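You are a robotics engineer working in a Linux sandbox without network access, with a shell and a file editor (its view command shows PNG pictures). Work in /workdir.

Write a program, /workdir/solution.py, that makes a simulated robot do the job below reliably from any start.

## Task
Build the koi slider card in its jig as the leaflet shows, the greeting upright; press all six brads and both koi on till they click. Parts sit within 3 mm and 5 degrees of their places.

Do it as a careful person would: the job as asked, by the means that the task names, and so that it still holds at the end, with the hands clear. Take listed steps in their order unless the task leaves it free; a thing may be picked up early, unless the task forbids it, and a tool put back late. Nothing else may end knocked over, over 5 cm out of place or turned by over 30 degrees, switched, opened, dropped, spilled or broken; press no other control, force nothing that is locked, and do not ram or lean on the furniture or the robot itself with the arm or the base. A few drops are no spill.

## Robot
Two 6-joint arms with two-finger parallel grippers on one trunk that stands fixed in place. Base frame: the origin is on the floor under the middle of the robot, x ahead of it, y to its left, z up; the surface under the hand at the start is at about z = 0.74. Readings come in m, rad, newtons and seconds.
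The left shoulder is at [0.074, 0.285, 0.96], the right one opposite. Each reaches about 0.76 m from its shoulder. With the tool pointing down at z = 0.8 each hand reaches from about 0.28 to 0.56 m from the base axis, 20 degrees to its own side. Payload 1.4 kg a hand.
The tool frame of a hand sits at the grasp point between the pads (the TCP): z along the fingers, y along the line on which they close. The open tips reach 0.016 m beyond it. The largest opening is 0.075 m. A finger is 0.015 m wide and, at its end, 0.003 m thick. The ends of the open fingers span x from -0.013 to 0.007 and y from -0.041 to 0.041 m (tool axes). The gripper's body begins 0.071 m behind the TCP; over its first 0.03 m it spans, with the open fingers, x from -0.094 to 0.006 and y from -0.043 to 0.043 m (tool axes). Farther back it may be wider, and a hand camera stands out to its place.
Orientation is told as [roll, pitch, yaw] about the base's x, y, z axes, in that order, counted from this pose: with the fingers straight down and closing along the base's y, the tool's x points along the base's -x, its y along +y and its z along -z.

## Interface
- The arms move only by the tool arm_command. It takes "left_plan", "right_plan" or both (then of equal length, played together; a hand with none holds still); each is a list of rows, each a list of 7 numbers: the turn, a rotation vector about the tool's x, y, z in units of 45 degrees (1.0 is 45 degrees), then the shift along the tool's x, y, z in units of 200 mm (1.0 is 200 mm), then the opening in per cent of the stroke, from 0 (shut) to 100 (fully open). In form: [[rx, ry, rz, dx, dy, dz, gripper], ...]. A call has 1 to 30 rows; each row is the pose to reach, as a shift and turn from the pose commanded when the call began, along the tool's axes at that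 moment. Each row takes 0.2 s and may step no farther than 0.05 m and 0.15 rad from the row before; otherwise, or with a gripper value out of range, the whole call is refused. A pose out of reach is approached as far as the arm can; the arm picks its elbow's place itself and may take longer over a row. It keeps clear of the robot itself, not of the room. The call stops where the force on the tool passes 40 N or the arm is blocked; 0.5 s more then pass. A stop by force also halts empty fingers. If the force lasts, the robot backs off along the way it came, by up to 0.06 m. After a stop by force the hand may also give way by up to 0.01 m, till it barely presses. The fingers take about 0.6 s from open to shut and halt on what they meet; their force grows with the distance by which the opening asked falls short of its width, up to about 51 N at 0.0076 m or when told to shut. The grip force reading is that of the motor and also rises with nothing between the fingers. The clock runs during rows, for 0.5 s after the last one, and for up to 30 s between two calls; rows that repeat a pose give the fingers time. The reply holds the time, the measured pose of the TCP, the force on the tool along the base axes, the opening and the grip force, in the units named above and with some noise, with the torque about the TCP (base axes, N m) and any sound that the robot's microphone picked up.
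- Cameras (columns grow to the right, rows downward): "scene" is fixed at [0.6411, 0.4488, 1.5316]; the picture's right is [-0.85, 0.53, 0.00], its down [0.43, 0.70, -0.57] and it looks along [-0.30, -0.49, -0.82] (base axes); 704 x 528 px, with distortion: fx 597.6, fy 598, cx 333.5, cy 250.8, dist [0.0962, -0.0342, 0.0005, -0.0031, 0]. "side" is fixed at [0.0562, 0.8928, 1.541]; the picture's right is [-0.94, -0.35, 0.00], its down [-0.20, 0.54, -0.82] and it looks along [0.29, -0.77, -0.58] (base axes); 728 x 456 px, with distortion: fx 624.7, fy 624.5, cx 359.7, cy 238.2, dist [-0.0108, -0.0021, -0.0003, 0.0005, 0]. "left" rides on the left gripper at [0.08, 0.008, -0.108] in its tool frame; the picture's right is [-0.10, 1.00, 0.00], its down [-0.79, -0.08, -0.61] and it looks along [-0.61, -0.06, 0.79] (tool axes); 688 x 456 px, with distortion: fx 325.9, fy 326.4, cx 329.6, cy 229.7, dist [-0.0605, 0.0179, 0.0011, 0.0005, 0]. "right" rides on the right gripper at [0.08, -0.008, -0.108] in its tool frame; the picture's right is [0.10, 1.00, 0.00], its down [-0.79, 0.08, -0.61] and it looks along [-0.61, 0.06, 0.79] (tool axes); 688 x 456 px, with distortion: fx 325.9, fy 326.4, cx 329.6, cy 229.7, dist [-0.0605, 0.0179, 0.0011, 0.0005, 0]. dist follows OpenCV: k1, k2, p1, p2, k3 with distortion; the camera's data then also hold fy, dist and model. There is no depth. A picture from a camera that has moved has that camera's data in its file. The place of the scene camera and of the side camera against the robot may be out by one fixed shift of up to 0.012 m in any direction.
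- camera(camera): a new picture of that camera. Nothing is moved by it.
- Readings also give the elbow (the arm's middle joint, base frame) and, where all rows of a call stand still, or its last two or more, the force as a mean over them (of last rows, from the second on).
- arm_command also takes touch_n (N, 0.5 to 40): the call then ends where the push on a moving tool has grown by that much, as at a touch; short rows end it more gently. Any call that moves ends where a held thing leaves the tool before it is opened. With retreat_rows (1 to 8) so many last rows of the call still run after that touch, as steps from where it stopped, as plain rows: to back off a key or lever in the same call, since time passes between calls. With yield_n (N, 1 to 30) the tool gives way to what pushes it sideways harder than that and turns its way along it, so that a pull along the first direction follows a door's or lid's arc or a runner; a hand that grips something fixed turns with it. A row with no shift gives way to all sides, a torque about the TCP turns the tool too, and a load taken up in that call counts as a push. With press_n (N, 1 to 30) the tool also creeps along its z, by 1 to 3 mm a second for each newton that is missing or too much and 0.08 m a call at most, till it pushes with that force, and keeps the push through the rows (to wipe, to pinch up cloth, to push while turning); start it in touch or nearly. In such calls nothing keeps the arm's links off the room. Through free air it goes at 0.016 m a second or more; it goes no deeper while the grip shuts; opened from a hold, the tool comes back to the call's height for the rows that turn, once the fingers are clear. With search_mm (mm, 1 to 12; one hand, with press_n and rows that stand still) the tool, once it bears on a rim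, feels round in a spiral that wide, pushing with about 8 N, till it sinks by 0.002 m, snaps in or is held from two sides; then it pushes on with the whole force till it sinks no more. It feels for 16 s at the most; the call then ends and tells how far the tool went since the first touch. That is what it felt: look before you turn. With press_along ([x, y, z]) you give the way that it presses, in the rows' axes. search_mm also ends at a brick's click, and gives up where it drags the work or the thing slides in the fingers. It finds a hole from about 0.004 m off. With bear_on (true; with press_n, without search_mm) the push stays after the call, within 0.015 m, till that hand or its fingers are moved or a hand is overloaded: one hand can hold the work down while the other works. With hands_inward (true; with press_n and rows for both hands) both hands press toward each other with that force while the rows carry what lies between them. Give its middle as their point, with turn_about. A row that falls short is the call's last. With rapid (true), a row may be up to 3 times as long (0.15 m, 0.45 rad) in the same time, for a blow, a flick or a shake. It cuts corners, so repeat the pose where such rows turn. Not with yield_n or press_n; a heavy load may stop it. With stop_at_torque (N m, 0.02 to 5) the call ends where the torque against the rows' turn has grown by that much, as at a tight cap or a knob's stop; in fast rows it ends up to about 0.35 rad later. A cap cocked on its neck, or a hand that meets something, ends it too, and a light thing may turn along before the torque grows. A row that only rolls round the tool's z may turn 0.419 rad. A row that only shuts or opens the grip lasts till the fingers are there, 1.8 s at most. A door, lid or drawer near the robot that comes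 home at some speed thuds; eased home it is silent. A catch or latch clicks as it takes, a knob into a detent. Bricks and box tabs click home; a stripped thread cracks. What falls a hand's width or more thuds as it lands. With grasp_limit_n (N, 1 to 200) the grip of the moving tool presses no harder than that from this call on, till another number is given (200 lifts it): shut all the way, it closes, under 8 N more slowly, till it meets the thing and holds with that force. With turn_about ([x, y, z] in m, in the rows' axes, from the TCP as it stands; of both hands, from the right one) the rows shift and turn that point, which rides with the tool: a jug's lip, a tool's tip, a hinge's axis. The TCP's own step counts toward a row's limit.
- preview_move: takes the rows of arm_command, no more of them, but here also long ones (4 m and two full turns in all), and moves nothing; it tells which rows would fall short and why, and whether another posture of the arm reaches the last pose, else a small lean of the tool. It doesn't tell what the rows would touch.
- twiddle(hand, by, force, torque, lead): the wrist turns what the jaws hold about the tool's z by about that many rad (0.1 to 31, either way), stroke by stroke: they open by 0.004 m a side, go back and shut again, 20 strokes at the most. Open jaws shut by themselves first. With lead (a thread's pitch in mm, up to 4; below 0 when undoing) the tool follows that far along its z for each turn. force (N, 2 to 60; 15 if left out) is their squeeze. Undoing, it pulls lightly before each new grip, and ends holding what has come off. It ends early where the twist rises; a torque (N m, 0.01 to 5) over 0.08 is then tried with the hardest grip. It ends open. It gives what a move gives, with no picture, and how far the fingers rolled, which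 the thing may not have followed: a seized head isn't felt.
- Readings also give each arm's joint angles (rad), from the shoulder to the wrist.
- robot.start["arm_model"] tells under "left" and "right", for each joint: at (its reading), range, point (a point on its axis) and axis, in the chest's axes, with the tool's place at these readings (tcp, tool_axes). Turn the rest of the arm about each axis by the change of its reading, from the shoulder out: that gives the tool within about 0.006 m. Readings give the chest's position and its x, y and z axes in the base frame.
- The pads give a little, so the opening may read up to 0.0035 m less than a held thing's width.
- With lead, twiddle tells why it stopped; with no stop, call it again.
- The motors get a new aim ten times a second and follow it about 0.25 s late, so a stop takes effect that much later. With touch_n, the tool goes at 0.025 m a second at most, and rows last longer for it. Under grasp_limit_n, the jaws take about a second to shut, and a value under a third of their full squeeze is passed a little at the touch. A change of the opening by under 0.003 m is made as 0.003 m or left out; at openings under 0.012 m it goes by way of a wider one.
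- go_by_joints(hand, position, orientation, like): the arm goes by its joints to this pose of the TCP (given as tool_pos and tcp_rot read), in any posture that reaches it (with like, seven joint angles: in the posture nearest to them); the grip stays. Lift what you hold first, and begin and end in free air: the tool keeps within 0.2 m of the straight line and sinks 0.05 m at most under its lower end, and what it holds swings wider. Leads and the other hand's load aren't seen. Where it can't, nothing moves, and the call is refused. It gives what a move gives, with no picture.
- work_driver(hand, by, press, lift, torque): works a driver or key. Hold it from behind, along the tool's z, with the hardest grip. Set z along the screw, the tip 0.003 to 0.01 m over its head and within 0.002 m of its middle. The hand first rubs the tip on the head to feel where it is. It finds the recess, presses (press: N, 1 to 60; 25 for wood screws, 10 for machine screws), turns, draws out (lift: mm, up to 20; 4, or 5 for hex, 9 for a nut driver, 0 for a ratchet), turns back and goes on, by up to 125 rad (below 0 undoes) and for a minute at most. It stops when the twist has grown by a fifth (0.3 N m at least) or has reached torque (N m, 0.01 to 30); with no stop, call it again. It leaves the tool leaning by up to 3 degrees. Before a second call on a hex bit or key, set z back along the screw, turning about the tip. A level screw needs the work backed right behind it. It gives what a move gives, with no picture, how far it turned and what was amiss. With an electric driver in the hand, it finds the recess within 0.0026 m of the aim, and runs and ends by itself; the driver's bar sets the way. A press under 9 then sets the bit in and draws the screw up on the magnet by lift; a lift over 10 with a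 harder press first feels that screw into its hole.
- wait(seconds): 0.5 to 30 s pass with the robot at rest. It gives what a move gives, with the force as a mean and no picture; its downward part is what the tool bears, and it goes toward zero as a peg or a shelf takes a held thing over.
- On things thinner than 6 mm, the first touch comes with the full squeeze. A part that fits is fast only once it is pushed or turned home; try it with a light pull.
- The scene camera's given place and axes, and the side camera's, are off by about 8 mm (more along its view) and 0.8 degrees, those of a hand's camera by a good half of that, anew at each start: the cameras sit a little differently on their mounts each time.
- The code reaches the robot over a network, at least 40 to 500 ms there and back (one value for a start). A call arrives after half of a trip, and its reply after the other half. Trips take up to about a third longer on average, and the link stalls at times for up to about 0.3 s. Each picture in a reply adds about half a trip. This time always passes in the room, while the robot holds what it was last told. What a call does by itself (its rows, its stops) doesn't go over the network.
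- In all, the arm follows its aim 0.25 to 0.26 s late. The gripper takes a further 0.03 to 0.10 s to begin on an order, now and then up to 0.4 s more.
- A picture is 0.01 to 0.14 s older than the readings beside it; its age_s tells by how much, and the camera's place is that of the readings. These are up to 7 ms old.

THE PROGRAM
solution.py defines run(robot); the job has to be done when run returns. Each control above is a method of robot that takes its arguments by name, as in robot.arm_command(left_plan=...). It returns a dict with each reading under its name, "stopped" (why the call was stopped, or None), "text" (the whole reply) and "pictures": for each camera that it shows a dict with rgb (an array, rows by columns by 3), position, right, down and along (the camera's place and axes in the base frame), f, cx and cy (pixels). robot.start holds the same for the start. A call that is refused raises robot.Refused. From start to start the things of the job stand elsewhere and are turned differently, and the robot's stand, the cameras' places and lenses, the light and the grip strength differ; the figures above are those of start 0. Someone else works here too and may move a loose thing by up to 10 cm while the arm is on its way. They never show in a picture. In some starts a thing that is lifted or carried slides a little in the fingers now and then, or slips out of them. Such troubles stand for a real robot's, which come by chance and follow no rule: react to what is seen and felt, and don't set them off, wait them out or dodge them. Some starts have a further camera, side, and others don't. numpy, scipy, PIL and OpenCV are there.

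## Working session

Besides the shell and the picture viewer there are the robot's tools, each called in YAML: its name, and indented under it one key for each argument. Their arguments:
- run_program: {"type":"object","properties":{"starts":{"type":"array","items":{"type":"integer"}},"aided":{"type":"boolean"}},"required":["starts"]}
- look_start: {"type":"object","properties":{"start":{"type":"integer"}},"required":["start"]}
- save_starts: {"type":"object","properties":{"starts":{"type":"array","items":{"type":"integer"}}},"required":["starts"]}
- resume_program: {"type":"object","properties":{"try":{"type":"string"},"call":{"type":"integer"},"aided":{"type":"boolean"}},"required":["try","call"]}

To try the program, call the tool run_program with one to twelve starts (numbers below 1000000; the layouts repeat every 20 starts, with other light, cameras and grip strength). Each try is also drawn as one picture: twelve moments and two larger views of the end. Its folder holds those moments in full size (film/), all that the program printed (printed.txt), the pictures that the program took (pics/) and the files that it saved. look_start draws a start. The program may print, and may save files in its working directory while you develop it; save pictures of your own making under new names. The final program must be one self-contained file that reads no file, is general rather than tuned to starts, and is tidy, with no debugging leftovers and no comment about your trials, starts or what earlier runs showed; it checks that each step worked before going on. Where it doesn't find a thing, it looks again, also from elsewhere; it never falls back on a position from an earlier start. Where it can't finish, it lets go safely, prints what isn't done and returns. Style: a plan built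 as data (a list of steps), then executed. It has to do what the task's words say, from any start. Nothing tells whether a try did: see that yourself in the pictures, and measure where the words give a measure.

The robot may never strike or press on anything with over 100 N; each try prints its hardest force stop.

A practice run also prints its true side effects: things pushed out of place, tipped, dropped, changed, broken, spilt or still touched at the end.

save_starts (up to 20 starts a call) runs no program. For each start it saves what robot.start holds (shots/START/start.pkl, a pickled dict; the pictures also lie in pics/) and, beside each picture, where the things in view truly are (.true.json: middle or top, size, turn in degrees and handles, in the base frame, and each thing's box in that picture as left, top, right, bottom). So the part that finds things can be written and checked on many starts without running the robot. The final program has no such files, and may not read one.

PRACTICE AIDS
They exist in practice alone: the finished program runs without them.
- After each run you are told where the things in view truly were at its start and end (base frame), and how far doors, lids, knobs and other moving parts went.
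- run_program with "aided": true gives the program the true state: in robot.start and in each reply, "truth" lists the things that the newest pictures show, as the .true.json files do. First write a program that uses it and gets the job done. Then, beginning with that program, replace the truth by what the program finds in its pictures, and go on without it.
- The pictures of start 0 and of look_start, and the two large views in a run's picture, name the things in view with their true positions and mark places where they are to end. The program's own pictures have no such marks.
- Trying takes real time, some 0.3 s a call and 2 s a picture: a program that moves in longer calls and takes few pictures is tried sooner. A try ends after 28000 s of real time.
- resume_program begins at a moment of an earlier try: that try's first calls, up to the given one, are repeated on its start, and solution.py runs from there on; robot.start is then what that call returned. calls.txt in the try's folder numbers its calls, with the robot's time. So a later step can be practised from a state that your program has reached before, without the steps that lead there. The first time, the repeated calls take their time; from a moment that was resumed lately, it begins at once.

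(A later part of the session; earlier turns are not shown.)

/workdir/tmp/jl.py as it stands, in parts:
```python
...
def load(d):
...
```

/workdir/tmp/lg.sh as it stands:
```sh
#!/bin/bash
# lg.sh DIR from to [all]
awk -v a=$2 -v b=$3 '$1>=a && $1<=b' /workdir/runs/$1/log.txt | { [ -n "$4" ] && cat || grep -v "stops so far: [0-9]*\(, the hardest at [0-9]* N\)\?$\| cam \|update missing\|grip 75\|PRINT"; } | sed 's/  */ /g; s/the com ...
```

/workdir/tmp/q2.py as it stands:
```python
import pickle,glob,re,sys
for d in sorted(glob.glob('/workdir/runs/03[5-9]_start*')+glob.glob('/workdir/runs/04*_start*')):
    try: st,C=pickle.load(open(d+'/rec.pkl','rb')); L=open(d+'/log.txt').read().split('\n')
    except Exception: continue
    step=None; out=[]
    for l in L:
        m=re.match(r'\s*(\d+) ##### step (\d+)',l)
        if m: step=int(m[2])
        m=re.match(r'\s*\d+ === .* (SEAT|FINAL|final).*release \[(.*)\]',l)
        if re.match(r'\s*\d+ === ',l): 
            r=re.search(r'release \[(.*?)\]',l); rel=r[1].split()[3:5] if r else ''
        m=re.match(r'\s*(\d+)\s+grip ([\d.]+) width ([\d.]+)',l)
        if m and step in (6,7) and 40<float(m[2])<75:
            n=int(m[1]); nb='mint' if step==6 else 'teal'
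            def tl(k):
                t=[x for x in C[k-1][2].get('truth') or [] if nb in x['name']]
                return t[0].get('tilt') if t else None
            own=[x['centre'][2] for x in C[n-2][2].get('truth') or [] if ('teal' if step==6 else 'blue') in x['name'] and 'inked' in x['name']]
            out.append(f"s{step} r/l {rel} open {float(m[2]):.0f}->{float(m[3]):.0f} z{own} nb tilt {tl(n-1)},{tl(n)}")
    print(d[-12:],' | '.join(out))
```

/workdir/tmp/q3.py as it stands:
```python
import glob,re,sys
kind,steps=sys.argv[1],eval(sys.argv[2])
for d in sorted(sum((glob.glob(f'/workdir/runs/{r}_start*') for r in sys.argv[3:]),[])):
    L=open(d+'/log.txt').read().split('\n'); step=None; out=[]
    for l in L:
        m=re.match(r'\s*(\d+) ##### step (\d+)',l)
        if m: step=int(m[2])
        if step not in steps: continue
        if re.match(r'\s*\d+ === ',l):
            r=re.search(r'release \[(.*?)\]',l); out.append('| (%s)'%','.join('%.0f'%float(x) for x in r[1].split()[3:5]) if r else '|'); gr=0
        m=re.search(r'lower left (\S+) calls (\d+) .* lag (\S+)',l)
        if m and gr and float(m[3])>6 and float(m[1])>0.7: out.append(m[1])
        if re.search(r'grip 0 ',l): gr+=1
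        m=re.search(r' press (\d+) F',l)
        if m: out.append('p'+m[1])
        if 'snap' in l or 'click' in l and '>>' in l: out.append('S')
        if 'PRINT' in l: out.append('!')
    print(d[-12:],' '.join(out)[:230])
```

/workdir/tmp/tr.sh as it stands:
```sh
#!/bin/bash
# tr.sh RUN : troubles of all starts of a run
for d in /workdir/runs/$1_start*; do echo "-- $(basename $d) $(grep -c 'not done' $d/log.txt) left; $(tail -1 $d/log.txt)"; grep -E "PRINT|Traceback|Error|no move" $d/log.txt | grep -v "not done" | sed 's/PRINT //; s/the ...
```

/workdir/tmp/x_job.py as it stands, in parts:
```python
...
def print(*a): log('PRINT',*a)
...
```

run_program:
  starts: [240,241,242,243,244,245,246,247,248,249,250,251]
  aided: true

```text
start 240: the program ran to its end; ended at 1474 s after 862 calls; force stops 0; side effects: none; picture: runs/046_start240/film.png
truly, at the start (base frame, m): black spacer strip middle [0.559, -0.3, 0.761], turned -90.0 degrees; black spacer strip middle [0.511, -0.3, 0.761], turned -90.0 degrees; black spacer strip middle [0.463, -0.3, 0.761], turned -90.0 degrees; mint green inked band middle [0.472, 0.19, 0.76], turned -90.0 degrees; teal inked band middle [0.397, 0.19, 0.76], turned -90.0 degrees; blue inked band middle [0.547, 0.19, 0.76], turned -90.0 degrees; greeting banner middle [0.327, 0.19, 0.76], turned -90.0 degrees; lily pad middle [0.327, -0.245, 0.76], turned -90.0 degrees; white slider middle [0.383, -0.036, 0.755], turned -130.0 degrees; lily pad middle [0.327, -0.345, 0.76], turned -90.0 degrees; white slider middle [0.382, 0.015, 0.755], turned 57.0 degrees; orange koi middle [0.397, -0.242, 0.761], turned -90.0 degrees; orange koi middle [0.397, -0.342, 0.761], turned -90.0 degrees; gold brad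 middle [0.39, -0.174, 0.754], turned -125.0 degrees; gold brad middle [0.598, 0.039, 0.745], turned -145.0 degrees; gold brad middle [0.313, -0.137, 0.754], turned -117.0 degrees
truly, at the end (base frame, m): black spacer strip middle [0.443, -0.055, 0.754], turned -90.0 degrees; black spacer strip middle [0.486, -0.054, 0.754], turned -90.0 degrees; black spacer strip middle [0.53, -0.055, 0.754], turned -90.0 degrees; mint green inked band middle [0.531, -0.055, 0.757], turned -90.0 degrees; teal inked band middle [0.487, -0.054, 0.757], turned -90.0 degrees; blue inked band middle [0.443, -0.056, 0.757], turned -90.0 degrees; greeting banner middle [0.443, -0.055, 0.76], turned -90.0 degrees; lily pad middle [0.53, 0.019, 0.76], turned -90.0 degrees; white slider middle [0.508, -0.054, 0.758], turned 22.0 degrees; lily pad middle [0.531, -0.129, 0.76], turned -90.0 degrees; white slider middle [0.464, -0.055, 0.758], turned -18.0 degrees; orange koi middle [0.464, -0.053, 0.764], turned -90.0 degrees; orange koi middle [0.508, -0.051, 0.764], turned -90.0 degrees; gold brad middle [0.487, 0.019, 0.765], turned -171.0 degrees; gold brad middle [0.443, 0.019, 0.768], turned -175.0 degrees; gold brad middle [0.531, 0.019, 0.768], turned -87.0 degrees

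start 241: the program ran to its end; ended at 1613 s after 1052 calls; force stops 0; side effects: none; picture: runs/046_start241/film.png
truly, at the start (base frame, m): black spacer strip middle [0.559, -0.15, 0.761], turned -90.0 degrees; black spacer strip middle [0.511, -0.15, 0.761], turned -90.0 degrees; black spacer strip middle [0.463, -0.15, 0.761], turned -90.0 degrees; mint green inked band middle [0.472, 0.34, 0.76], turned -90.0 degrees; teal inked band middle [0.397, 0.34, 0.76], turned -90.0 degrees; blue inked band middle [0.547, 0.34, 0.76], turned -90.0 degrees; greeting banner middle [0.327, 0.34, 0.76], turned -90.0 degrees; lily pad middle [0.327, -0.095, 0.76], turned -90.0 degrees; white slider middle [0.437, 0.221, 0.755], turned -16.0 degrees; lily pad middle [0.327, -0.195, 0.76], turned -90.0 degrees; white slider middle [0.373, 0.09, 0.755], turned 66.0 degrees; orange koi middle [0.397, -0.092, 0.761], turned -90.0 degrees; orange koi middle [0.397, -0.192, 0.761], turned -90.0 degrees; gold brad middle [0.288, 0.333, 0.754], turned 72.0 degrees; gold brad middle [0.381, 0.017, 0.754], turned -44.0 degrees; gold brad middle [0.579, 0.181, 0.754], turned -37.0 degrees
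truly, at the end (base frame, m): black spacer strip middle [0.442, 0.095, 0.754], turned -90.0 degrees; black spacer strip middle [0.488, 0.095, 0.754], turned -90.0 degrees; black spacer strip middle [0.532, 0.094, 0.754], turned -90.0 degrees; mint green inked band middle [0.531, 0.094, 0.757], turned -90.0 degrees; teal inked band middle [0.487, 0.094, 0.757], turned -90.0 degrees; blue inked band middle [0.442, 0.095, 0.757], turned -90.0 degrees; greeting banner middle [0.442, 0.095, 0.76], turned -90.0 degrees; lily pad middle [0.531, 0.169, 0.76], turned -91.0 degrees; white slider middle [0.509, 0.094, 0.758], turned -91.0 degrees; lily pad middle [0.531, 0.021, 0.76], turned -90.0 degrees; white slider middle [0.465, 0.095, 0.758], turned 81.0 degrees; orange koi middle [0.509, 0.097, 0.764], turned -91.0 degrees; orange koi middle [0.465, 0.098, 0.764], turned -91.0 degrees; gold brad middle [0.531, 0.021, 0.768], turned -78.0 degrees; gold brad middle [0.531, 0.169, 0.768], turned -73.0 degrees; gold brad middle [0.487, 0.021, 0.765], turned -82.0 degrees

start 242: the program ran to its end; ended at 1398 s after 954 calls; force stops 0; side effects: none; picture: runs/046_start242/film.png
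truly, at the start (base frame, m): black spacer strip middle [0.459, -0.3, 0.761], turned -90.0 degrees; black spacer strip middle [0.411, -0.3, 0.761], turned -90.0 degrees; black spacer strip middle [0.363, -0.3, 0.761], turned -90.0 degrees; mint green inked band middle [0.372, 0.19, 0.76], turned -90.0 degrees; teal inked band middle [0.297, 0.19, 0.76], turned -90.0 degrees; blue inked band middle [0.447, 0.19, 0.76], turned -90.0 degrees; greeting banner middle [0.227, 0.19, 0.76], turned -90.0 degrees; lily pad middle [0.227, -0.245, 0.76], turned -90.0 degrees; white slider middle [0.27, 0.017, 0.755], turned 124.0 degrees; lily pad middle [0.227, -0.345, 0.76], turned -90.0 degrees; white slider middle [0.27, -0.095, 0.755], turned -90.0 degrees; orange koi middle [0.297, -0.242, 0.761], turned -90.0 degrees; orange koi middle [0.297, -0.342, 0.761], turned -90.0 degrees; gold brad middle [0.169, -0.03, 0.745], turned -104.0 degrees; gold brad middle [0.182, -0.296, 0.754], turned -109.0 degrees; gold brad middle [0.221, -0.101, 0.754], turned 60.0 degrees
truly, at the end (base frame, m): black spacer strip middle [0.343, -0.055, 0.754], turned -90.0 degrees; black spacer strip middle [0.388, -0.054, 0.754], turned -90.0 degrees; black spacer strip middle [0.431, -0.054, 0.754], turned -90.0 degrees; mint green inked band middle [0.431, -0.055, 0.757], turned -90.0 degrees; teal inked band middle [0.387, -0.056, 0.757], turned -90.0 degrees; blue inked band middle [0.343, -0.055, 0.757], turned -90.0 degrees; greeting banner middle [0.343, -0.055, 0.76], turned -90.0 degrees; lily pad middle [0.431, -0.129, 0.76], turned -91.0 degrees; white slider middle [0.367, -0.054, 0.758], turned 93.0 degrees; lily pad middle [0.431, 0.019, 0.76], turned -90.0 degrees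; white slider middle [0.409, -0.054, 0.758], turned -105.0 degrees; orange koi middle [0.409, -0.052, 0.764], turned -90.0 degrees; orange koi middle [0.367, -0.052, 0.764], turned -90.0 degrees; gold brad middle [0.343, -0.129, 0.768], turned -74.0 degrees; gold brad middle [0.343, 0.019, 0.768], turned 27.0 degrees; gold brad middle [0.387, -0.129, 0.765], turned 45.0 degrees

start 243: the program ran to its end; ended at 2373 s after 1341 calls; force stops 0; side effects: none; picture: runs/046_start243/film.png
truly, at the start (base frame, m): black spacer strip middle [0.659, -0.3, 0.761], turned -90.0 degrees; black spacer strip middle [0.611, -0.3, 0.761], turned -90.0 degrees; black spacer strip middle [0.563, -0.3, 0.761], turned -90.0 degrees; mint green inked band middle [0.572, 0.19, 0.76], turned -90.0 degrees; teal inked band middle [0.497, 0.19, 0.76], turned -90.0 degrees; blue inked band middle [0.647, 0.19, 0.76], turned -90.0 degrees; greeting banner middle [0.427, 0.19, 0.76], turned -90.0 degrees; lily pad middle [0.427, -0.245, 0.76], turned -90.0 degrees; white slider middle [0.47, -0.015, 0.755], turned -90.0 degrees; lily pad middle [0.427, -0.345, 0.76], turned -90.0 degrees; white slider middle [0.47, -0.095, 0.755], turned -90.0 degrees; orange koi middle [0.497, -0.242, 0.761], turned -90.0 degrees; orange koi middle [0.497, -0.342, 0.761], turned -90.0 degrees; gold brad middle [0.366, -0.16, 0.745], turned 24.0 degrees; gold brad middle [0.685, 0.055, 0.754], turned 8.0 degrees; gold brad middle [0.379, -0.012, 0.754], turned -100.0 degrees
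truly, at the end (base frame, m): black spacer strip middle [0.542, -0.055, 0.754], turned -90.0 degrees; black spacer strip middle [0.588, -0.055, 0.754], turned -90.0 degrees; black spacer strip middle [0.632, -0.055, 0.754], turned -90.0 degrees; mint green inked band middle [0.632, -0.056, 0.757], turned -90.0 degrees; teal inked band middle [0.587, -0.055, 0.757], turned -90.0 degrees; blue inked band middle [0.543, -0.056, 0.757], turned -90.0 degrees; greeting banner middle [0.542, -0.056, 0.76], turned -90.0 degrees; lily pad middle [0.631, 0.018, 0.76], turned -90.0 degrees; white slider middle [0.565, -0.054, 0.758], turned 45.0 degrees; lily pad middle [0.63, -0.129, 0.76], turned -98.0 degrees; white slider middle [0.609, -0.054, 0.758], turned -88.0 degrees; orange koi middle [0.565, -0.052, 0.764], turned -90.0 degrees; orange koi middle [0.609, -0.051, 0.764], turned -90.0 degrees; gold brad middle [0.587, 0.019, 0.765], turned 53.0 degrees; gold brad middle [0.543, 0.019, 0.768], turned 67.0 degrees; gold brad middle [0.631, 0.019, 0.768], turned -85.0 degrees

start 244: the program ran to its end; ended at 1845 s after 1103 calls; force stops 0; side effects: none; picture: runs/046_start244/film.png
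truly, at the start (base frame, m): black spacer strip middle [0.609, -0.25, 0.761], turned -90.0 degrees; black spacer strip middle [0.561, -0.25, 0.761], turned -90.0 degrees; black spacer strip middle [0.513, -0.25, 0.761], turned -90.0 degrees; mint green inked band middle [0.522, 0.24, 0.76], turned -90.0 degrees; teal inked band middle [0.447, 0.24, 0.76], turned -90.0 degrees; blue inked band middle [0.597, 0.24, 0.76], turned -90.0 degrees; greeting banner middle [0.377, 0.24, 0.76], turned -90.0 degrees; lily pad middle [0.377, -0.195, 0.76], turned -90.0 degrees; white slider middle [0.417, 0.092, 0.755], turned -78.0 degrees; lily pad middle [0.377, -0.295, 0.76], turned -90.0 degrees; white slider middle [0.42, -0.045, 0.755], turned -90.0 degrees; orange koi middle [0.447, -0.192, 0.761], turned -90.0 degrees; orange koi middle [0.447, -0.292, 0.761], turned -90.0 degrees; gold brad middle [0.341, 0.33, 0.754], turned -94.0 degrees; gold brad middle [0.475, -0.141, 0.754], turned -89.0 degrees; gold brad middle [0.61, 0.124, 0.754], turned 113.0 degrees
truly, at the end (base frame, m): black spacer strip middle [0.493, -0.004, 0.754], turned -90.0 degrees; black spacer strip middle [0.582, -0.004, 0.754], turned -90.0 degrees; black spacer strip middle [0.538, -0.004, 0.754], turned -90.0 degrees; mint green inked band middle [0.582, -0.005, 0.757], turned -90.0 degrees; teal inked band middle [0.537, -0.005, 0.757], turned -90.0 degrees; blue inked band middle [0.493, -0.005, 0.757], turned -90.0 degrees; greeting banner middle [0.493, -0.005, 0.76], turned -90.0 degrees; lily pad middle [0.581, 0.07, 0.76], turned -90.0 degrees; white slider middle [0.515, -0.006, 0.758], turned -94.0 degrees; lily pad middle [0.582, -0.079, 0.76], turned -94.0 degrees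; white slider middle [0.56, -0.005, 0.758], turned -75.0 degrees; orange koi middle [0.56, -0.003, 0.764], turned -90.0 degrees; orange koi middle [0.515, -0.004, 0.764], turned -90.0 degrees; gold brad middle [0.581, 0.069, 0.768], turned -65.0 degrees; gold brad middle [0.493, 0.069, 0.768], turned -29.0 degrees; gold brad middle [0.537, 0.069, 0.765], turned 98.0 degrees

start 245: the program ran to its end; ended at 1669 s after 1006 calls; force stops 0; side effects: none; picture: runs/046_start245/film.png
truly, at the start (base frame, m): black spacer strip middle [0.559, -0.25, 0.761], turned -90.0 degrees; black spacer strip middle [0.511, -0.25, 0.761], turned -90.0 degrees; black spacer strip middle [0.463, -0.25, 0.761], turned -90.0 degrees; mint green inked band middle [0.472, 0.24, 0.76], turned -90.0 degrees; teal inked band middle [0.397, 0.24, 0.76], turned -90.0 degrees; blue inked band middle [0.547, 0.24, 0.76], turned -90.0 degrees; greeting banner middle [0.327, 0.24, 0.76], turned -90.0 degrees; lily pad middle [0.327, -0.195, 0.76], turned -90.0 degrees; white slider middle [0.434, 0.119, 0.755], turned 15.0 degrees; lily pad middle [0.327, -0.295, 0.76], turned -90.0 degrees; white slider middle [0.387, -0.009, 0.755], turned 152.0 degrees; orange koi middle [0.397, -0.192, 0.761], turned -90.0 degrees; orange koi middle [0.397, -0.292, 0.761], turned -90.0 degrees; gold brad middle [0.351, 0.081, 0.754], turned 116.0 degrees; gold brad middle [0.521, 0.12, 0.754], turned 100.0 degrees; gold brad middle [0.386, -0.107, 0.754], turned 65.0 degrees
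truly, at the end (base frame, m): black spacer strip middle [0.443, -0.004, 0.754], turned -90.0 degrees; mint green inked band middle [0.532, -0.006, 0.757], turned -90.0 degrees; teal inked band middle [0.487, -0.006, 0.757], turned -90.0 degrees; blue inked band middle [0.444, -0.006, 0.757], turned -90.0 degrees; greeting banner middle [0.444, -0.006, 0.76], turned -90.0 degrees; lily pad middle [0.532, 0.069, 0.76], turned -90.0 degrees; white slider middle [0.465, -0.005, 0.758], turned 120.0 degrees; lily pad middle [0.532, -0.079, 0.76], turned -100.0 degrees; white slider middle [0.51, -0.007, 0.758], turned -178.0 degrees; orange koi middle [0.51, -0.004, 0.764], turned -90.0 degrees; orange koi middle [0.465, -0.003, 0.764], turned -91.0 degrees; gold brad middle [0.531, 0.069, 0.768], turned -33.0 degrees; gold brad middle [0.487, 0.069, 0.765], turned 98.0 degrees; gold brad middle [0.488, -0.079, 0.765], turned 140.0 degrees; gold brad middle [0.532, -0.079, 0.768], turned -62.0 degrees; gold brad middle [0.443, 0.069, 0.768], turned 41.0 degrees

start 246: the program ran to its end; ended at 2064 s after 1224 calls; force stops 0; side effects: none; picture: runs/046_start246/film.png
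truly, at the start (base frame, m): black spacer strip middle [0.659, -0.15, 0.761], turned -90.0 degrees; black spacer strip middle [0.611, -0.15, 0.761], turned -90.0 degrees; black spacer strip middle [0.563, -0.15, 0.761], turned -90.0 degrees; mint green inked band middle [0.572, 0.34, 0.76], turned -90.0 degrees; teal inked band middle [0.497, 0.34, 0.76], turned -90.0 degrees; blue inked band middle [0.647, 0.34, 0.76], turned -90.0 degrees; greeting banner middle [0.427, 0.34, 0.76], turned -90.0 degrees; lily pad middle [0.427, -0.095, 0.76], turned -90.0 degrees; white slider middle [0.474, 0.218, 0.755], turned 61.0 degrees; lily pad middle [0.427, -0.195, 0.76], turned -90.0 degrees; white slider middle [0.47, 0.055, 0.755], turned -90.0 degrees; orange koi middle [0.497, -0.092, 0.761], turned -90.0 degrees; orange koi middle [0.497, -0.192, 0.761], turned -90.0 degrees; gold brad middle [0.659, 0.217, 0.754], turned -29.0 degrees; gold brad middle [0.365, 0.376, 0.745], turned 147.0 degrees; gold brad middle [0.36, -0.004, 0.745], turned 1.0 degrees
truly, at the end (base frame, m): black spacer strip middle [0.543, 0.095, 0.754], turned -90.0 degrees; black spacer strip middle [0.588, 0.095, 0.754], turned -90.0 degrees; black spacer strip middle [0.632, 0.094, 0.754], turned -90.0 degrees; mint green inked band middle [0.632, 0.094, 0.757], turned -90.0 degrees; teal inked band middle [0.588, 0.094, 0.757], turned -90.0 degrees; blue inked band middle [0.543, 0.094, 0.757], turned -90.0 degrees; greeting banner middle [0.544, 0.094, 0.76], turned -90.0 degrees; lily pad middle [0.632, 0.168, 0.76], turned -86.0 degrees; white slider middle [0.566, 0.095, 0.758], turned 75.0 degrees; lily pad middle [0.632, 0.02, 0.76], turned -101.0 degrees; white slider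 middle [0.609, 0.093, 0.758], turned -77.0 degrees; orange koi middle [0.609, 0.096, 0.764], turned -91.0 degrees; orange koi middle [0.566, 0.098, 0.764], turned -90.0 degrees; gold brad middle [0.632, 0.02, 0.768], turned -59.0 degrees; gold brad middle [0.588, 0.02, 0.765], turned 117.0 degrees; gold brad middle [0.544, 0.168, 0.768], turned 76.0 degrees

start 247: the program ran to its end; ended at 1375 s after 880 calls; force stops 0; side effects: none; picture: runs/046_start247/film.png
truly, at the start (base frame, m): black spacer strip middle [0.559, -0.25, 0.761], turned -90.0 degrees; black spacer strip middle [0.511, -0.25, 0.761], turned -90.0 degrees; black spacer strip middle [0.463, -0.25, 0.761], turned -90.0 degrees; mint green inked band middle [0.472, 0.24, 0.76], turned -90.0 degrees; teal inked band middle [0.397, 0.24, 0.76], turned -90.0 degrees; blue inked band middle [0.547, 0.24, 0.76], turned -90.0 degrees; greeting banner middle [0.327, 0.24, 0.76], turned -90.0 degrees; lily pad middle [0.327, -0.195, 0.76], turned -90.0 degrees; white slider middle [0.376, -0.004, 0.755], turned -80.0 degrees; lily pad middle [0.327, -0.295, 0.76], turned -90.0 degrees; white slider middle [0.371, 0.116, 0.755], turned 54.0 degrees; orange koi middle [0.397, -0.192, 0.761], turned -90.0 degrees; orange koi middle [0.397, -0.292, 0.761], turned -90.0 degrees; gold brad middle [0.26, 0.156, 0.745], turned 17.0 degrees; gold brad middle [0.265, -0.024, 0.745], turned 124.0 degrees; gold brad middle [0.268, 0.365, 0.745], turned 74.0 degrees
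truly, at the end (base frame, m): black spacer strip middle [0.442, -0.005, 0.754], turned -90.0 degrees; black spacer strip middle [0.531, -0.005, 0.754], turned -90.0 degrees; black spacer strip middle [0.487, -0.005, 0.754], turned -90.0 degrees; mint green inked band middle [0.53, -0.005, 0.757], turned -90.0 degrees; teal inked band middle [0.487, -0.005, 0.757], turned -90.0 degrees; blue inked band middle [0.442, -0.005, 0.757], turned -90.0 degrees; greeting banner middle [0.442, -0.005, 0.76], turned -90.0 degrees; lily pad middle [0.531, 0.069, 0.76], turned -90.0 degrees; white slider middle [0.509, -0.004, 0.758], turned -49.0 degrees; lily pad middle [0.53, -0.078, 0.76], turned -91.0 degrees; white slider middle [0.466, -0.004, 0.758], turned 140.0 degrees; orange koi middle [0.509, -0.002, 0.764], turned -91.0 degrees; orange koi middle [0.466, -0.002, 0.764], turned -90.0 degrees; gold brad middle [0.443, -0.079, 0.768], turned 97.0 degrees; gold brad middle [0.443, 0.069, 0.768], turned 140.0 degrees; gold brad middle [0.531, 0.069, 0.768], turned -18.0 degrees
solution.py:1766: UserWarning: Gimbal lock detected. Setting third angle to zero since it is not possible to uniquely determine all angles.
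  return parts and next_move(self, parts, seat)

start 248: the program ran to its end; ended at 1393 s after 876 calls; force stops 0; side effects: none; picture: runs/046_start248/film.png
truly, at the start (base frame, m): black spacer strip middle [0.609, -0.25, 0.761], turned -90.0 degrees; black spacer strip middle [0.561, -0.25, 0.761], turned -90.0 degrees; black spacer strip middle [0.513, -0.25, 0.761], turned -90.0 degrees; mint green inked band middle [0.522, 0.24, 0.76], turned -90.0 degrees; teal inked band middle [0.447, 0.24, 0.76], turned -90.0 degrees; blue inked band middle [0.597, 0.24, 0.76], turned -90.0 degrees; greeting banner middle [0.377, 0.24, 0.76], turned -90.0 degrees; lily pad middle [0.377, -0.195, 0.76], turned -90.0 degrees; white slider middle [0.42, 0.035, 0.755], turned -90.0 degrees; lily pad middle [0.377, -0.295, 0.76], turned -90.0 degrees; white slider middle [0.435, 0.082, 0.755], turned 39.0 degrees; orange koi middle [0.447, -0.192, 0.761], turned -90.0 degrees; orange koi middle [0.447, -0.292, 0.761], turned -90.0 degrees; gold brad middle [0.372, 0.009, 0.754], turned 165.0 degrees; gold brad middle [0.34, 0.217, 0.754], turned -29.0 degrees; gold brad middle [0.331, -0.104, 0.754], turned 149.0 degrees
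truly, at the end (base frame, m): black spacer strip middle [0.494, -0.005, 0.754], turned -90.0 degrees; black spacer strip middle [0.538, -0.004, 0.754], turned -90.0 degrees; black spacer strip middle [0.582, -0.005, 0.754], turned -90.0 degrees; mint green inked band middle [0.582, -0.005, 0.757], turned -90.0 degrees; teal inked band middle [0.538, -0.004, 0.757], turned -90.0 degrees; blue inked band middle [0.493, -0.005, 0.757], turned -90.0 degrees; greeting banner middle [0.493, -0.004, 0.76], turned -90.0 degrees; lily pad middle [0.582, 0.069, 0.76], turned -91.0 degrees; white slider middle [0.56, -0.005, 0.758], turned -110.0 degrees; lily pad middle [0.581, -0.078, 0.76], turned -90.0 degrees; white slider middle [0.516, -0.006, 0.758], turned 21.0 degrees; orange koi middle [0.516, -0.003, 0.764], turned -91.0 degrees; orange koi middle [0.56, -0.002, 0.764], turned -90.0 degrees; gold brad middle [0.582, 0.069, 0.768], turned 180.0 degrees; gold brad middle [0.538, 0.069, 0.765], turned -89.0 degrees; gold brad middle [0.581, -0.079, 0.768], turned -62.0 degrees

start 249: the program ran to its end; ended at 1918 s after 1027 calls; force stops 0; side effects: none; picture: runs/046_start249/film.png
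truly, at the start (base frame, m): black spacer strip middle [0.609, -0.1, 0.761], turned -90.0 degrees; black spacer strip middle [0.561, -0.1, 0.761], turned -90.0 degrees; black spacer strip middle [0.513, -0.1, 0.761], turned -90.0 degrees; mint green inked band middle [0.522, 0.39, 0.76], turned -90.0 degrees; teal inked band middle [0.447, 0.39, 0.76], turned -90.0 degrees; blue inked band middle [0.597, 0.39, 0.76], turned -90.0 degrees; greeting banner middle [0.377, 0.39, 0.76], turned -90.0 degrees; lily pad middle [0.377, -0.045, 0.76], turned -90.0 degrees; white slider middle [0.437, 0.223, 0.755], turned 17.0 degrees; lily pad middle [0.377, -0.145, 0.76], turned -90.0 degrees; white slider middle [0.42, 0.105, 0.755], turned -90.0 degrees; orange koi middle [0.447, -0.042, 0.761], turned -90.0 degrees; orange koi middle [0.447, -0.142, 0.761], turned -90.0 degrees; gold brad middle [0.318, 0.266, 0.749], turned 120.0 degrees; gold brad middle [0.379, 0.175, 0.754], turned 165.0 degrees; gold brad middle [0.33, -0.071, 0.754], turned -134.0 degrees
truly, at the end (base frame, m): black spacer strip middle [0.492, 0.144, 0.754], turned -90.0 degrees; black spacer strip middle [0.537, 0.144, 0.754], turned -90.0 degrees; black spacer strip middle [0.581, 0.144, 0.754], turned -90.0 degrees; mint green inked band middle [0.58, 0.144, 0.757], turned -90.0 degrees; teal inked band middle [0.537, 0.145, 0.757], turned -90.0 degrees; blue inked band middle [0.493, 0.145, 0.757], turned -90.0 degrees; greeting banner middle [0.493, 0.144, 0.76], turned -90.0 degrees; lily pad middle [0.58, 0.219, 0.76], turned -89.0 degrees; white slider middle [0.516, 0.146, 0.758], turned 63.0 degrees; lily pad middle [0.58, 0.07, 0.76], turned -91.0 degrees; white slider middle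 [0.559, 0.145, 0.758], turned 29.0 degrees; orange koi middle [0.559, 0.147, 0.764], turned -91.0 degrees; orange koi middle [0.516, 0.149, 0.764], turned -90.0 degrees; gold brad middle [0.493, 0.071, 0.768], turned 119.0 degrees; gold brad middle [0.581, 0.219, 0.768], turned -75.0 degrees; gold brad middle [0.581, 0.071, 0.768], turned -73.0 degrees

start 250: the program ran to its end; ended at 2100 s after 1277 calls; force stops 0; side effects: none; picture: runs/046_start250/film.png
truly, at the start (base frame, m): black spacer strip middle [0.609, -0.15, 0.761], turned -90.0 degrees; black spacer strip middle [0.561, -0.15, 0.761], turned -90.0 degrees; black spacer strip middle [0.513, -0.15, 0.761], turned -90.0 degrees; mint green inked band middle [0.522, 0.34, 0.76], turned -90.0 degrees; teal inked band middle [0.447, 0.34, 0.76], turned -90.0 degrees; blue inked band middle [0.597, 0.34, 0.76], turned -90.0 degrees; greeting banner middle [0.377, 0.34, 0.76], turned -90.0 degrees; lily pad middle [0.377, -0.095, 0.76], turned -90.0 degrees; white slider middle [0.471, 0.217, 0.755], turned 87.0 degrees; lily pad middle [0.377, -0.195, 0.76], turned -90.0 degrees; white slider middle [0.424, 0.2, 0.755], turned 141.0 degrees; orange koi middle [0.447, -0.092, 0.761], turned -90.0 degrees; orange koi middle [0.447, -0.192, 0.761], turned -90.0 degrees; gold brad middle [0.312, 0.013, 0.745], turned 26.0 degrees; gold brad middle [0.441, 0.015, 0.754], turned 126.0 degrees; gold brad middle [0.328, 0.3, 0.754], turned 139.0 degrees
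truly, at the end (base frame, m): black spacer strip middle [0.492, 0.096, 0.754], turned -90.0 degrees; black spacer strip middle [0.536, 0.095, 0.754], turned -90.0 degrees; black spacer strip middle [0.581, 0.096, 0.754], turned -90.0 degrees; mint green inked band middle [0.581, 0.095, 0.757], turned -90.0 degrees; teal inked band middle [0.536, 0.095, 0.757], turned -90.0 degrees; blue inked band middle [0.493, 0.095, 0.757], turned -90.0 degrees; greeting banner middle [0.493, 0.095, 0.76], turned -90.0 degrees; lily pad middle [0.581, 0.169, 0.76], turned -90.0 degrees; white slider middle [0.513, 0.095, 0.758], turned 179.0 degrees; lily pad middle [0.581, 0.021, 0.76], turned -90.0 degrees; white slider middle [0.557, 0.096, 0.758], turned -167.0 degrees; orange koi middle [0.557, 0.098, 0.764], turned -91.0 degrees; orange koi middle [0.441, -0.173, 0.754], turned -86.0 degrees; gold brad middle [0.536, 0.021, 0.765], turned 116.0 degrees; gold brad middle [0.58, 0.021, 0.768], turned 127.0 degrees; gold brad middle [0.536, 0.169, 0.765], turned -131.0 degrees

start 251: the program ran to its end; ended at 1546 s after 959 calls; force stops 0; side effects: none; picture: runs/046_start251/film.png
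truly, at the start (base frame, m): black spacer strip middle [0.609, -0.3, 0.761], turned -90.0 degrees; black spacer strip middle [0.561, -0.3, 0.761], turned -90.0 degrees; black spacer strip middle [0.513, -0.3, 0.761], turned -90.0 degrees; mint green inked band middle [0.522, 0.19, 0.76], turned -90.0 degrees; teal inked band middle [0.447, 0.19, 0.76], turned -90.0 degrees; blue inked band middle [0.597, 0.19, 0.76], turned -90.0 degrees; greeting banner middle [0.377, 0.19, 0.76], turned -90.0 degrees; lily pad middle [0.377, -0.245, 0.76], turned -90.0 degrees; white slider middle [0.42, -0.015, 0.755], turned -90.0 degrees; lily pad middle [0.377, -0.345, 0.76], turned -90.0 degrees; white slider middle [0.423, -0.125, 0.755], turned 96.0 degrees; orange koi middle [0.447, -0.242, 0.761], turned -90.0 degrees; orange koi middle [0.447, -0.342, 0.761], turned -90.0 degrees; gold brad middle [0.364, 0.031, 0.754], turned 139.0 degrees; gold brad middle [0.369, -0.198, 0.754], turned 54.0 degrees; gold brad middle [0.329, 0.06, 0.754], turned 67.0 degrees
truly, at the end (base frame, m): black spacer strip middle [0.492, -0.056, 0.754], turned -90.0 degrees; black spacer strip middle [0.538, -0.054, 0.754], turned -90.0 degrees; black spacer strip middle [0.582, -0.055, 0.754], turned -90.0 degrees; mint green inked band middle [0.582, -0.055, 0.757], turned -90.0 degrees; teal inked band middle [0.538, -0.054, 0.757], turned -90.0 degrees; blue inked band middle [0.492, -0.055, 0.757], turned -90.0 degrees; greeting banner middle [0.494, -0.055, 0.76], turned -90.0 degrees; lily pad middle [0.582, 0.018, 0.76], turned -102.0 degrees; white slider middle [0.514, -0.054, 0.758], turned 75.0 degrees; lily pad middle [0.582, -0.129, 0.76], turned -103.0 degrees; white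 slider middle [0.559, -0.053, 0.758], turned 48.0 degrees; orange koi middle [0.514, -0.052, 0.764], turned -91.0 degrees; orange koi middle [0.559, -0.051, 0.764], turned -91.0 degrees; gold brad middle [0.581, 0.019, 0.768], turned 137.0 degrees; gold brad middle [0.581, -0.129, 0.768], turned 53.0 degrees; gold brad middle [0.537, -0.129, 0.765], turned 141.0 degrees
```

```bash
cd /workdir; tmp/tr.sh 046 120 20; grep -c . new/plan_new.txt; grep -o "[a-z ]* NONE[^|]*" new/plan_new.txt; python3 tmp/q2.py | grep 046 | cut -c1-200
```

```text
-- 046_start240 0 left; 862 cpu 145 real 1775
-- 046_start241 0 left; 1052 cpu 153 real 1948
      2 889 press koi on the near slider: the koi does not click
      1 978 press koi on the near slider: the koi is not where it was
-- 046_start242 0 left; 954 cpu 137 real 1817
      1 704 press brad on the near right pin: the right arm (out of reach)
      1 864 press koi on the near slider: the koi does not click
-- 046_start243 0 left; 1341 cpu 356 real 2593
      1 1060 press koi on the near slider: the right arm  1 (right hand): the held thing left the tool; 
      1 1075 press koi on the near slider: the koi is not where it was
      1 1151 press koi on the near slider: the grip on the koi failed
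      1 1163 press koi on the near slider: the koi is not where it was
      1 1267 straighten koi on the near slider: the grip on the koi failed
-- 046_start244 0 left; 1103 cpu 215 real 2212
      1 957 press koi on the far slider: the koi does not go on
-- 046_start245 0 left; 1006 cpu 145 real 2036
      1 557 press brad on the middle left pin: the brad does not click
-- 046_start246 0 left; 1224 cpu 517 real 2661
      1 894 press brad on the near right pin: the right arm  1 (right hand): the held thing left the tool; 
      2 909 press brad on the near right pin: the brad is not where it was
      1 959 press brad on the near right pin: the grip on the brad failed
      1 964 press brad on the near right pin: the brad is not where it was
-- 046_start247 0 left; 880 cpu 137 real 1614
-- 046_start248 0 left; 876 cpu 190 real 1828
-- 046_start249 0 left; 1027 cpu 223 real 2175
      1 661 press brad on the near left pin: the brad is not where it was
      1 703 press brad on the near left pin: the brad does not click
-- 046_start250 3 left; 1277 cpu 327 real 2399
      1 930 press koi on the far slider: the koi does not click
      1 1025 press koi on the near slider: the grip on the koi failed
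      4 1037 press koi on the near slider: the koi is not where it was
      1 1135 press koi on the near slider: the grip on the koi failed
      2 1147 press koi on the near slider: the koi is not where it was
      1 1193 press koi on the near slider: the grip on the koi failed
      5 1205 press koi on the near slider: the koi is not where it was
-- 046_start251 0 left; 959 cpu 268 real 2162
      1 276 lay teal band on the middle strip: the right arm  3 (right hand): the held thing left the tool; 
      1 280 lay teal band on the middle strip: the teal band slipped out
      1 707 press brad on the near right pin: the brad is not where it was
      1 873 press koi on the near slider: the koi does not click
20
046_start240 s6 r/l ['0', '-20'] open 47->47 z[0.765] nb tilt 0,0 | s7 r/l ['0', '-10'] open 47->47 z[0.765] nb tilt 0,1
046_start241 s6 r/l ['0', '10'] open 47->47 z[0.764] nb tilt 0,0 | s7 r/l ['0', '10'] open 47->47 z[0.762] nb tilt 0,0
046_start242 s6 r/l ['0', '-10'] open 47->47 z[0.764] nb tilt 0,1 | s7 r/l ['0', '-10'] open 47->47 z[0.764] nb tilt 0,0
046_start243 s6 r/l ['-7.8', '-39.7'] open 59->59 z[0.767] nb tilt 0,0 | s7 r/l ['6.9', '-29.8'] open 47->47 z[0.764] nb tilt 0,0
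046_start244 s6 r/l ['0', '-30'] open 47->47 z[0.765] nb tilt 0,2 | s7 r/l ['6.1', '-9.9'] open 55->55 z[0.761] nb tilt 0,0 | s7 r/l ['0', '-10'] open 71->71 z[0.765] nb tilt 0,0
046_start245 s6 r/l ['0', '-20'] open 47->47 z[0.766] nb tilt 0,0 | s7 r/l ['0', '-10'] open 47->47 z[0.763] nb tilt 0,2
046_start246 s6 r/l ['-6.9', '29.8'] open 47->47 z[0.764] nb tilt 0,0 | s7 r/l ['6.1', '-9.9'] open 47->47 z[0.763] nb tilt 0,0
046_start247 s6 r/l ['0', '-10'] open 47->47 z[0.765] nb tilt 0,0 | s7 r/l ['0', '-10'] open 47->47 z[0.765] nb tilt 0,0
046_start248 s6 r/l ['0', '-30'] open 47->47 z[0.765] nb tilt 0,2 | s7 r/l ['6.1', '-9.9'] open 55->55 z[0.761] nb tilt 0,0 | s7 r/l ['0', '-20'] open 47->47 z[0.762] nb tilt 0,0
046_start249 s6 r/l ['0', '0'] open 47->47 z[0.765] nb tilt 0,0 | s7 r/l ['6.9', '29.8'] open 47->47 z[0.766] nb tilt 0,0
046_start250 s6 r/l ['0', '10'] open 47->47 z[0.765] nb tilt 0,0 | s7 r/l ['6.1', '9.9'] open 71->71 z[0.761] nb tilt 0,0 | s7 r/l ['0', '0'] open 47->47 z[0.764] nb tilt 0,2
046_start251 s6 r/l ['0', '-30'] open 47->47 z[0.766] nb tilt 2,2 | s7 r/l ['10.6', '-19.7'] open 55->55 z[0.761] nb tilt 0,0 | s7 r/l ['6.4', '-19.9'] open 47->47 z[0.763] nb tilt 0,0
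```

```bash
cd /workdir; python3 tmp/q3.py koi '(17,18)' 046; tmp/lg.sh 046_start250 1005 1080 | cut -c1-160
```

```text
046_start240 | (0,0) 3.3 p16 S p21 | (0,0) p16 S p21
046_start241 | (0,-20) p16 S p21 | (0,-40) 3.1 3.2 2.7 p16 p21 p26 p30 ! | (0,0) p16 p21 p26 p30 ! | (0,-20) ! | (0,-20) p16 S p21
046_start242 | (0,0) 1.2 p16 S p21 | (0,0) 1.4 p16 p21 p26 p30 ! | (0,-10) 1.1 p16 S p21
046_start243 | (0,-40) 0.9 p16 S p21 | (0,30) ! | (0,30) ! | (0,0) | (0,-40) ! | (0,0) ! | (0,-40) 4.7 p16 S p21
046_start244 | (-8,-40) 4.4 4.7 4.1 4.1 4.0 4.2 4.2 3.9 4.3 4.0 ! | (0,30) p16 S p21 | (0,-30) p16 S p21
046_start245 | (-6,-20) 4.2 4.2 3.4 1.4 p16 S p21 | (0,-10) S p16
046_start246 | (0,-40) S p16 | (-7,-30) | (0,30) 1.2 p16 S p21
046_start247 | (-6,-20) S p16 | (0,-20) 0.8 S p16
046_start248 | (0,30) p16 S p21 | (0,10) p16 S p21
046_start249 | (0,-20) p16 S p21 | (0,-40) p16 S p21
046_start250 | (6,-20) 3.1 2.6 p16 p21 p26 p30 ! | (0,-20) 1.5 p16 S p21 | (0,-40) ! | (0,-40) ! | (0,-40) ! | (0,-40) ! | (0,0) ! | (0,20) ! | (0,-20) ! | (0,0) ! | (0,30) ! | (0,20) ! | (0,-40) ! | (0,0) ! | (0,-20) ! | (0,0) ! ! ! !
046_start251 | (0,30) 5.1 1.6 p16 S p21 | (0,0) p16 p21 p26 p30 ! | (0,20) 2.0 p16 S p21
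1006 ##### step 18 koi on the near slider
1013 located True slider [-23.1 0.6 3 0 0 0] T [-0.9 -0.6 0] y179 t0
1013 === koi right at [-90 -291.3 8 0 0 0.6] SEAT cost 1.24 grip [-89.9 -303.5 29.5 0 -40 90.6] seat [-23.1 0.6 10.5 0 0 0] release [-23.1 -11.7 32 0 
1017 fit koi seen 120 sup 0.96 [-90.2 -291 8.2 0 0 0.5] mv [-0.2 0.3 0.1 -0.1 0 -1.1] T [0.2 0.1 -0.2] y-90 t0
1019 lower left 0.1 calls 2 miss [1.5 -0.3 -0.1 1.6 -3.7 -0.5] lag 1.7 Fz 0.3
1020 fit koi seen 120 sup 0.97 [-90.2 -291 8.1 0 0 0.5] mv [0 0 0 -0.2 0 -1] T [0.2 0.1 -0.1] y-90 t0
1024 lower left 0.1 calls 4 miss [0.1 0 -0.1 -2.1 0.7 1.1] lag 1.5 Fz -0.1
1025 grip 0 width 0.0 force 0.1
1026 grip 6.0 width 6.1 force 0.1
1035 located True slider [-23.7 0 3 0 0 0] T [-0.3 0 0] y179 t0
1035 === koi right at [-90.2 -291 8.1 0 0 0.5] SEAT cost 1.50 grip [-90.1 -303.2 29.6 0 -40 90.5] seat [-23.7 0 10.5 0 0 0] release [-23.7 -12.2 32 0 
1037 fit koi seen 120 sup 0.27 [-90.6 -291.9 7.6 0 0 0.8] mv [-0.4 -1 -0.5 0 0 5.5] T [-3.3 21 -6.6] y-81 t10
1051 located True slider [-23.8 0.3 3 0 0 0] T [-0.2 -0.3 0] y179 t0
1051 === koi right at [-93.6 -270.1 8 0 0 8.8] SEAT cost 1.14 grip [-91.7 -282.2 29.4 0 -40 98.8] seat [-23.8 0.3 10.5 0 0 0] release [-23.8 -11.9 32 
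1053 fit koi seen 120 sup 0.11 [-93.4 -270.5 7.8 0 0 7.6] mv [0.1 -0.4 -0.2 0 0 -21.1] T [-0.2 -0.4 -6.8] y-81 t10
1067 located True slider [-23.7 0.1 3 0 0 0] T [-0.3 -0.1 0] y179 t0
1067 === koi left at [-94.2 -270 8 0 0 9.2] SEAT cost 1.23 grip [-94.9 -265.8 29.4 0 -40 -80.8] seat [-23.7 0.1 10.5 0 0 0] release [-23.7 4.3 32 0 -4
1071 fit koi seen 120 sup 0.21 [-93.5 -269 7.5 0 0 11.2] mv [0.7 1 -0.4 0 0 34.6] T [0.1 -1.9 -6.5] y-81 t10
```

```bash
cd /workdir; cat > tmp/q4.py <<'E'
import pickle,sys,numpy as np
d,a,b=sys.argv[1],int(sys.argv[2]),int(sys.argv[3]); keys=sys.argv[4].split(',')
st,C=pickle.load(open(f'/workdir/runs/{d}/rec.pkl','rb'))
off=np.array([t for t in st['truth'] if 'banner' in t['name']][0]['centre'])*1000-(-160,245,11.5)
for i in range(a-1,b):
    n,kw,r=C[i]; s='left' if 'left_plan' in kw else 'right'
    T=[(t['name'].split()[-1],np.array(t['centre'])*1000-off,t.get('yaw'),t.get('tilt')) for t in r.get('truth') or [] if any(k in t['name'] for k in keys)]
    T=[t for t in T if (abs(t[1][0])<70 and abs(t[1][1])<95) or len(sys.argv)>5]
    if n!='camera': print(i+1,len(kw.get(s+'_plan',[])),'F',r[s+'_force'],'w%.1f'%(r[s+'_width']*1000),' '.join('%s(%.0f,%.0f,%.1f y%.0f t%.0f)'%(t[0],*t[1],t[2] or 0,t[3] or 0) for t in T),r.get('heard') or '')
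E
tmp/lg.sh 046_start251 835 880 | cut -c1-160; python3 tmp/q4.py 046_start251 858 876 koi,slider
```

```text
835 located True slider [-22.2 -1.3 3 0 0 0] T [-0.8 0.3 0] y75 t0
835 === koi right at [-90.3 -190.9 8 0 0 0] SEAT cost 0.33 grip [-90.2 -194.9 28.5 0 0 -90] seat [-22.2 -1.3 10.5 0 0 0] release [-22.2 -5.3 31 0 0 -9
838 fit koi seen 120 sup 0.96 [-90.2 -191.3 8.1 0 0 -0.3] mv [0.1 -0.4 0.1 0 0 -6.3] T [0.2 0.3 -0.1] y-91 t0
841 lower left -0.7 calls 3 miss [0.8 0.5 0.7 2.1 -3.9 4.9] lag 4.5 Fz 0.1
842 fit koi seen 120 sup 0.96 [-90.3 -191.1 8.2 0 0 -0.1] mv [-0.1 0.1 0 -0.1 0 3.1] T [0.3 0.2 -0.2] y-91 t0
846 lower left 0.2 calls 4 miss [-0.4 0.1 -0.2 0.5 0.9 1] lag 4.8 Fz -0.3
847 grip 0 width 21.7 force 28.9
848 fit koi seen 102 sup 0.96 [-90.8 -190.7 8.8 0 0 0.3] mv [-0.5 0.4 -0.3 -0.1 0 8.2] T [-0.2 0.8 0.2] y-90 t1
852 fit koi seen 145 sup 0.81 [-21.2 -1.4 47.5 0.2 -0.4 0.1] mv [0 0.1 0 -0.2 0 1.2] T [0.3 0.5 0.5] y-91 t0
857 lower left -1.1 calls 5 miss [1.1 0.3 1.1 2.2 -1.7 -3] lag 4.9 Fz 0.6
858 fit koi seen 132 sup 0.86 [-23.3 -1.3 24.6 -0.1 0.1 0.1] mv [0 0.1 0 -0.3 -0.1 -1.3] T [0.3 0.3 0.4] y-91 t1
867 lower left 0.6 calls 9 miss [-1 -0.6 -0.6 -3.1 7.8 -0.4] lag 10.2 Fz 1.8
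868 grip 0 width 21.4 force 57.4
869 press 16 F [-2.7, -1.0, 0.1] tool [-21.4 -5.3 31.7 -0.5 0 -90.3] w 21.4
870 press 21 F [0.0, -1.2, 1.0] tool [-23.1 -6.6 30.6 -0.8 -0.6 -90.6] w 21.4
871 press 26 F [-3.4, -2.0, 0.7] tool [-23.4 -8.6 30.5 -1.2 -1 -90.9] w 21.4
872 press 30 F [0.9, 0.0, 2.1] tool [-23.9 -9.1 30.4 -1.3 -1 -91.1] w 21.4
877 fit koi seen 81 sup 0.98 [-140.7 -67.9 42.6 -0.1 0.1 0.1] mv [-0.1 -0.1 0.1 0 0 -2] T [0.7 0 0.4] y-91 t1
859 3 F [0.0, -0.1, 0.9] w21.7 slider(-23,-1,9.5 y75 t0) slider(22,2,9.5 y48 t0) koi(-22,3,28.5 y-91 t1) koi(22,4,15.5 y-91 t0) 
860 3 F [0.1, -0.8, -0.5] w21.7 slider(-23,-1,9.5 y75 t0) slider(22,2,9.5 y48 t0) koi(-22,3,27.5 y-91 t1) koi(22,4,15.5 y-91 t0) 
861 3 F [0.1, -0.1, 0.1] w21.7 slider(-23,-1,9.5 y75 t0) slider(22,2,9.5 y48 t0) koi(-21,3,25.5 y-91 t1) koi(22,4,15.5 y-91 t0) 
862 3 F [-0.5, 0.1, 0.4] w21.7 slider(-23,-1,9.5 y75 t0) slider(22,2,9.5 y48 t0) koi(-23,2,22.5 y-91 t1) koi(22,4,15.5 y-91 t0) 
863 3 F [-0.3, -0.1, -0.8] w21.7 slider(-23,-1,9.5 y75 t0) slider(22,2,9.5 y48 t0) koi(-23,2,20.5 y-91 t1) koi(22,4,15.5 y-91 t0) 
864 3 F [0.4, 1.0, 0.3] w21.7 slider(-23,-1,9.5 y75 t0) slider(22,2,9.5 y48 t0) koi(-22,3,19.5 y-91 t1) koi(22,4,15.5 y-91 t0) 
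865 3 F [-1.2, -0.8, 0.7] w21.7 slider(-22,0,9.5 y75 t0) slider(22,2,9.5 y48 t0) koi(-22,3,19.5 y-91 t1) koi(22,4,15.5 y-91 t0) 
866 3 F [0.0, -0.5, 1.5] w21.7 slider(-22,0,9.5 y75 t0) slider(22,2,9.5 y48 t0) koi(-21,3,16.5 y-91 t0) koi(22,4,15.5 y-91 t0) 
867 3 F [-0.9, -0.7, 1.8] w21.7 slider(-22,0,9.5 y75 t0) slider(22,2,9.5 y48 t0) koi(-21,3,16.5 y-91 t0) koi(22,4,15.5 y-91 t0) 
868 1 F [-0.4, -0.5, 1.2] w21.4 slider(-21,1,9.5 y75 t0) slider(22,2,9.5 y48 t0) koi(-21,4,16.5 y-91 t0) koi(22,4,15.5 y-91 t0) 
869 25 F [-2.7, -1.0, 0.1] w21.4 slider(-22,0,9.5 y75 t0) slider(22,2,9.5 y48 t0) koi(-21,3,18.5 y-91 t1) koi(22,4,15.5 y-91 t0) 
870 25 F [0.0, -1.2, 1.0] w21.4 slider(-23,-1,9.5 y75 t1) slider(22,2,9.5 y48 t0) koi(-23,1,17.5 y-91 t1) koi(22,4,15.5 y-91 t0) 
871 25 F [-3.4, -2.0, 0.7] w21.4 slider(-24,-2,9.5 y75 t2) slider(22,2,9.5 y48 t0) koi(-24,1,17.5 y-91 t2) koi(22,4,15.5 y-91 t0) 
872 25 F [0.9, 0.0, 2.1] w21.4 slider(-24,-2,9.5 y75 t2) slider(22,2,9.5 y48 t0) koi(-24,0,17.5 y-91 t2) koi(22,4,15.5 y-91 t0) 
873 3 F [1.1, 1.0, -1.2] w21.4 slider(-24,-3,10.5 y75 t1) slider(22,2,9.5 y48 t0) koi(-24,0,18.5 y-91 t2) koi(22,4,15.5 y-91 t0) 
874 5 F [-4.2, -1.6, -0.8] w21.4 slider(-24,-3,9.5 y75 t0) slider(22,2,9.5 y48 t0) koi(-25,0,30.5 y-91 t2) koi(22,4,15.5 y-91 t0) 
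875 3 F [0.6, 1.0, -0.3] w21.4 slider(-24,-3,9.5 y75 t0) slider(22,2,9.5 y48 t0) koi(-25,0,46.5 y-91 t2) koi(22,4,15.5 y-91 t0) 
876 13 F [1.1, 0.3, -0.8] w21.4 slider(-24,-3,9.5 y75 t0) slider(22,2,9.5 y48 t0) koi(22,4,15.5 y-91 t0) 
```

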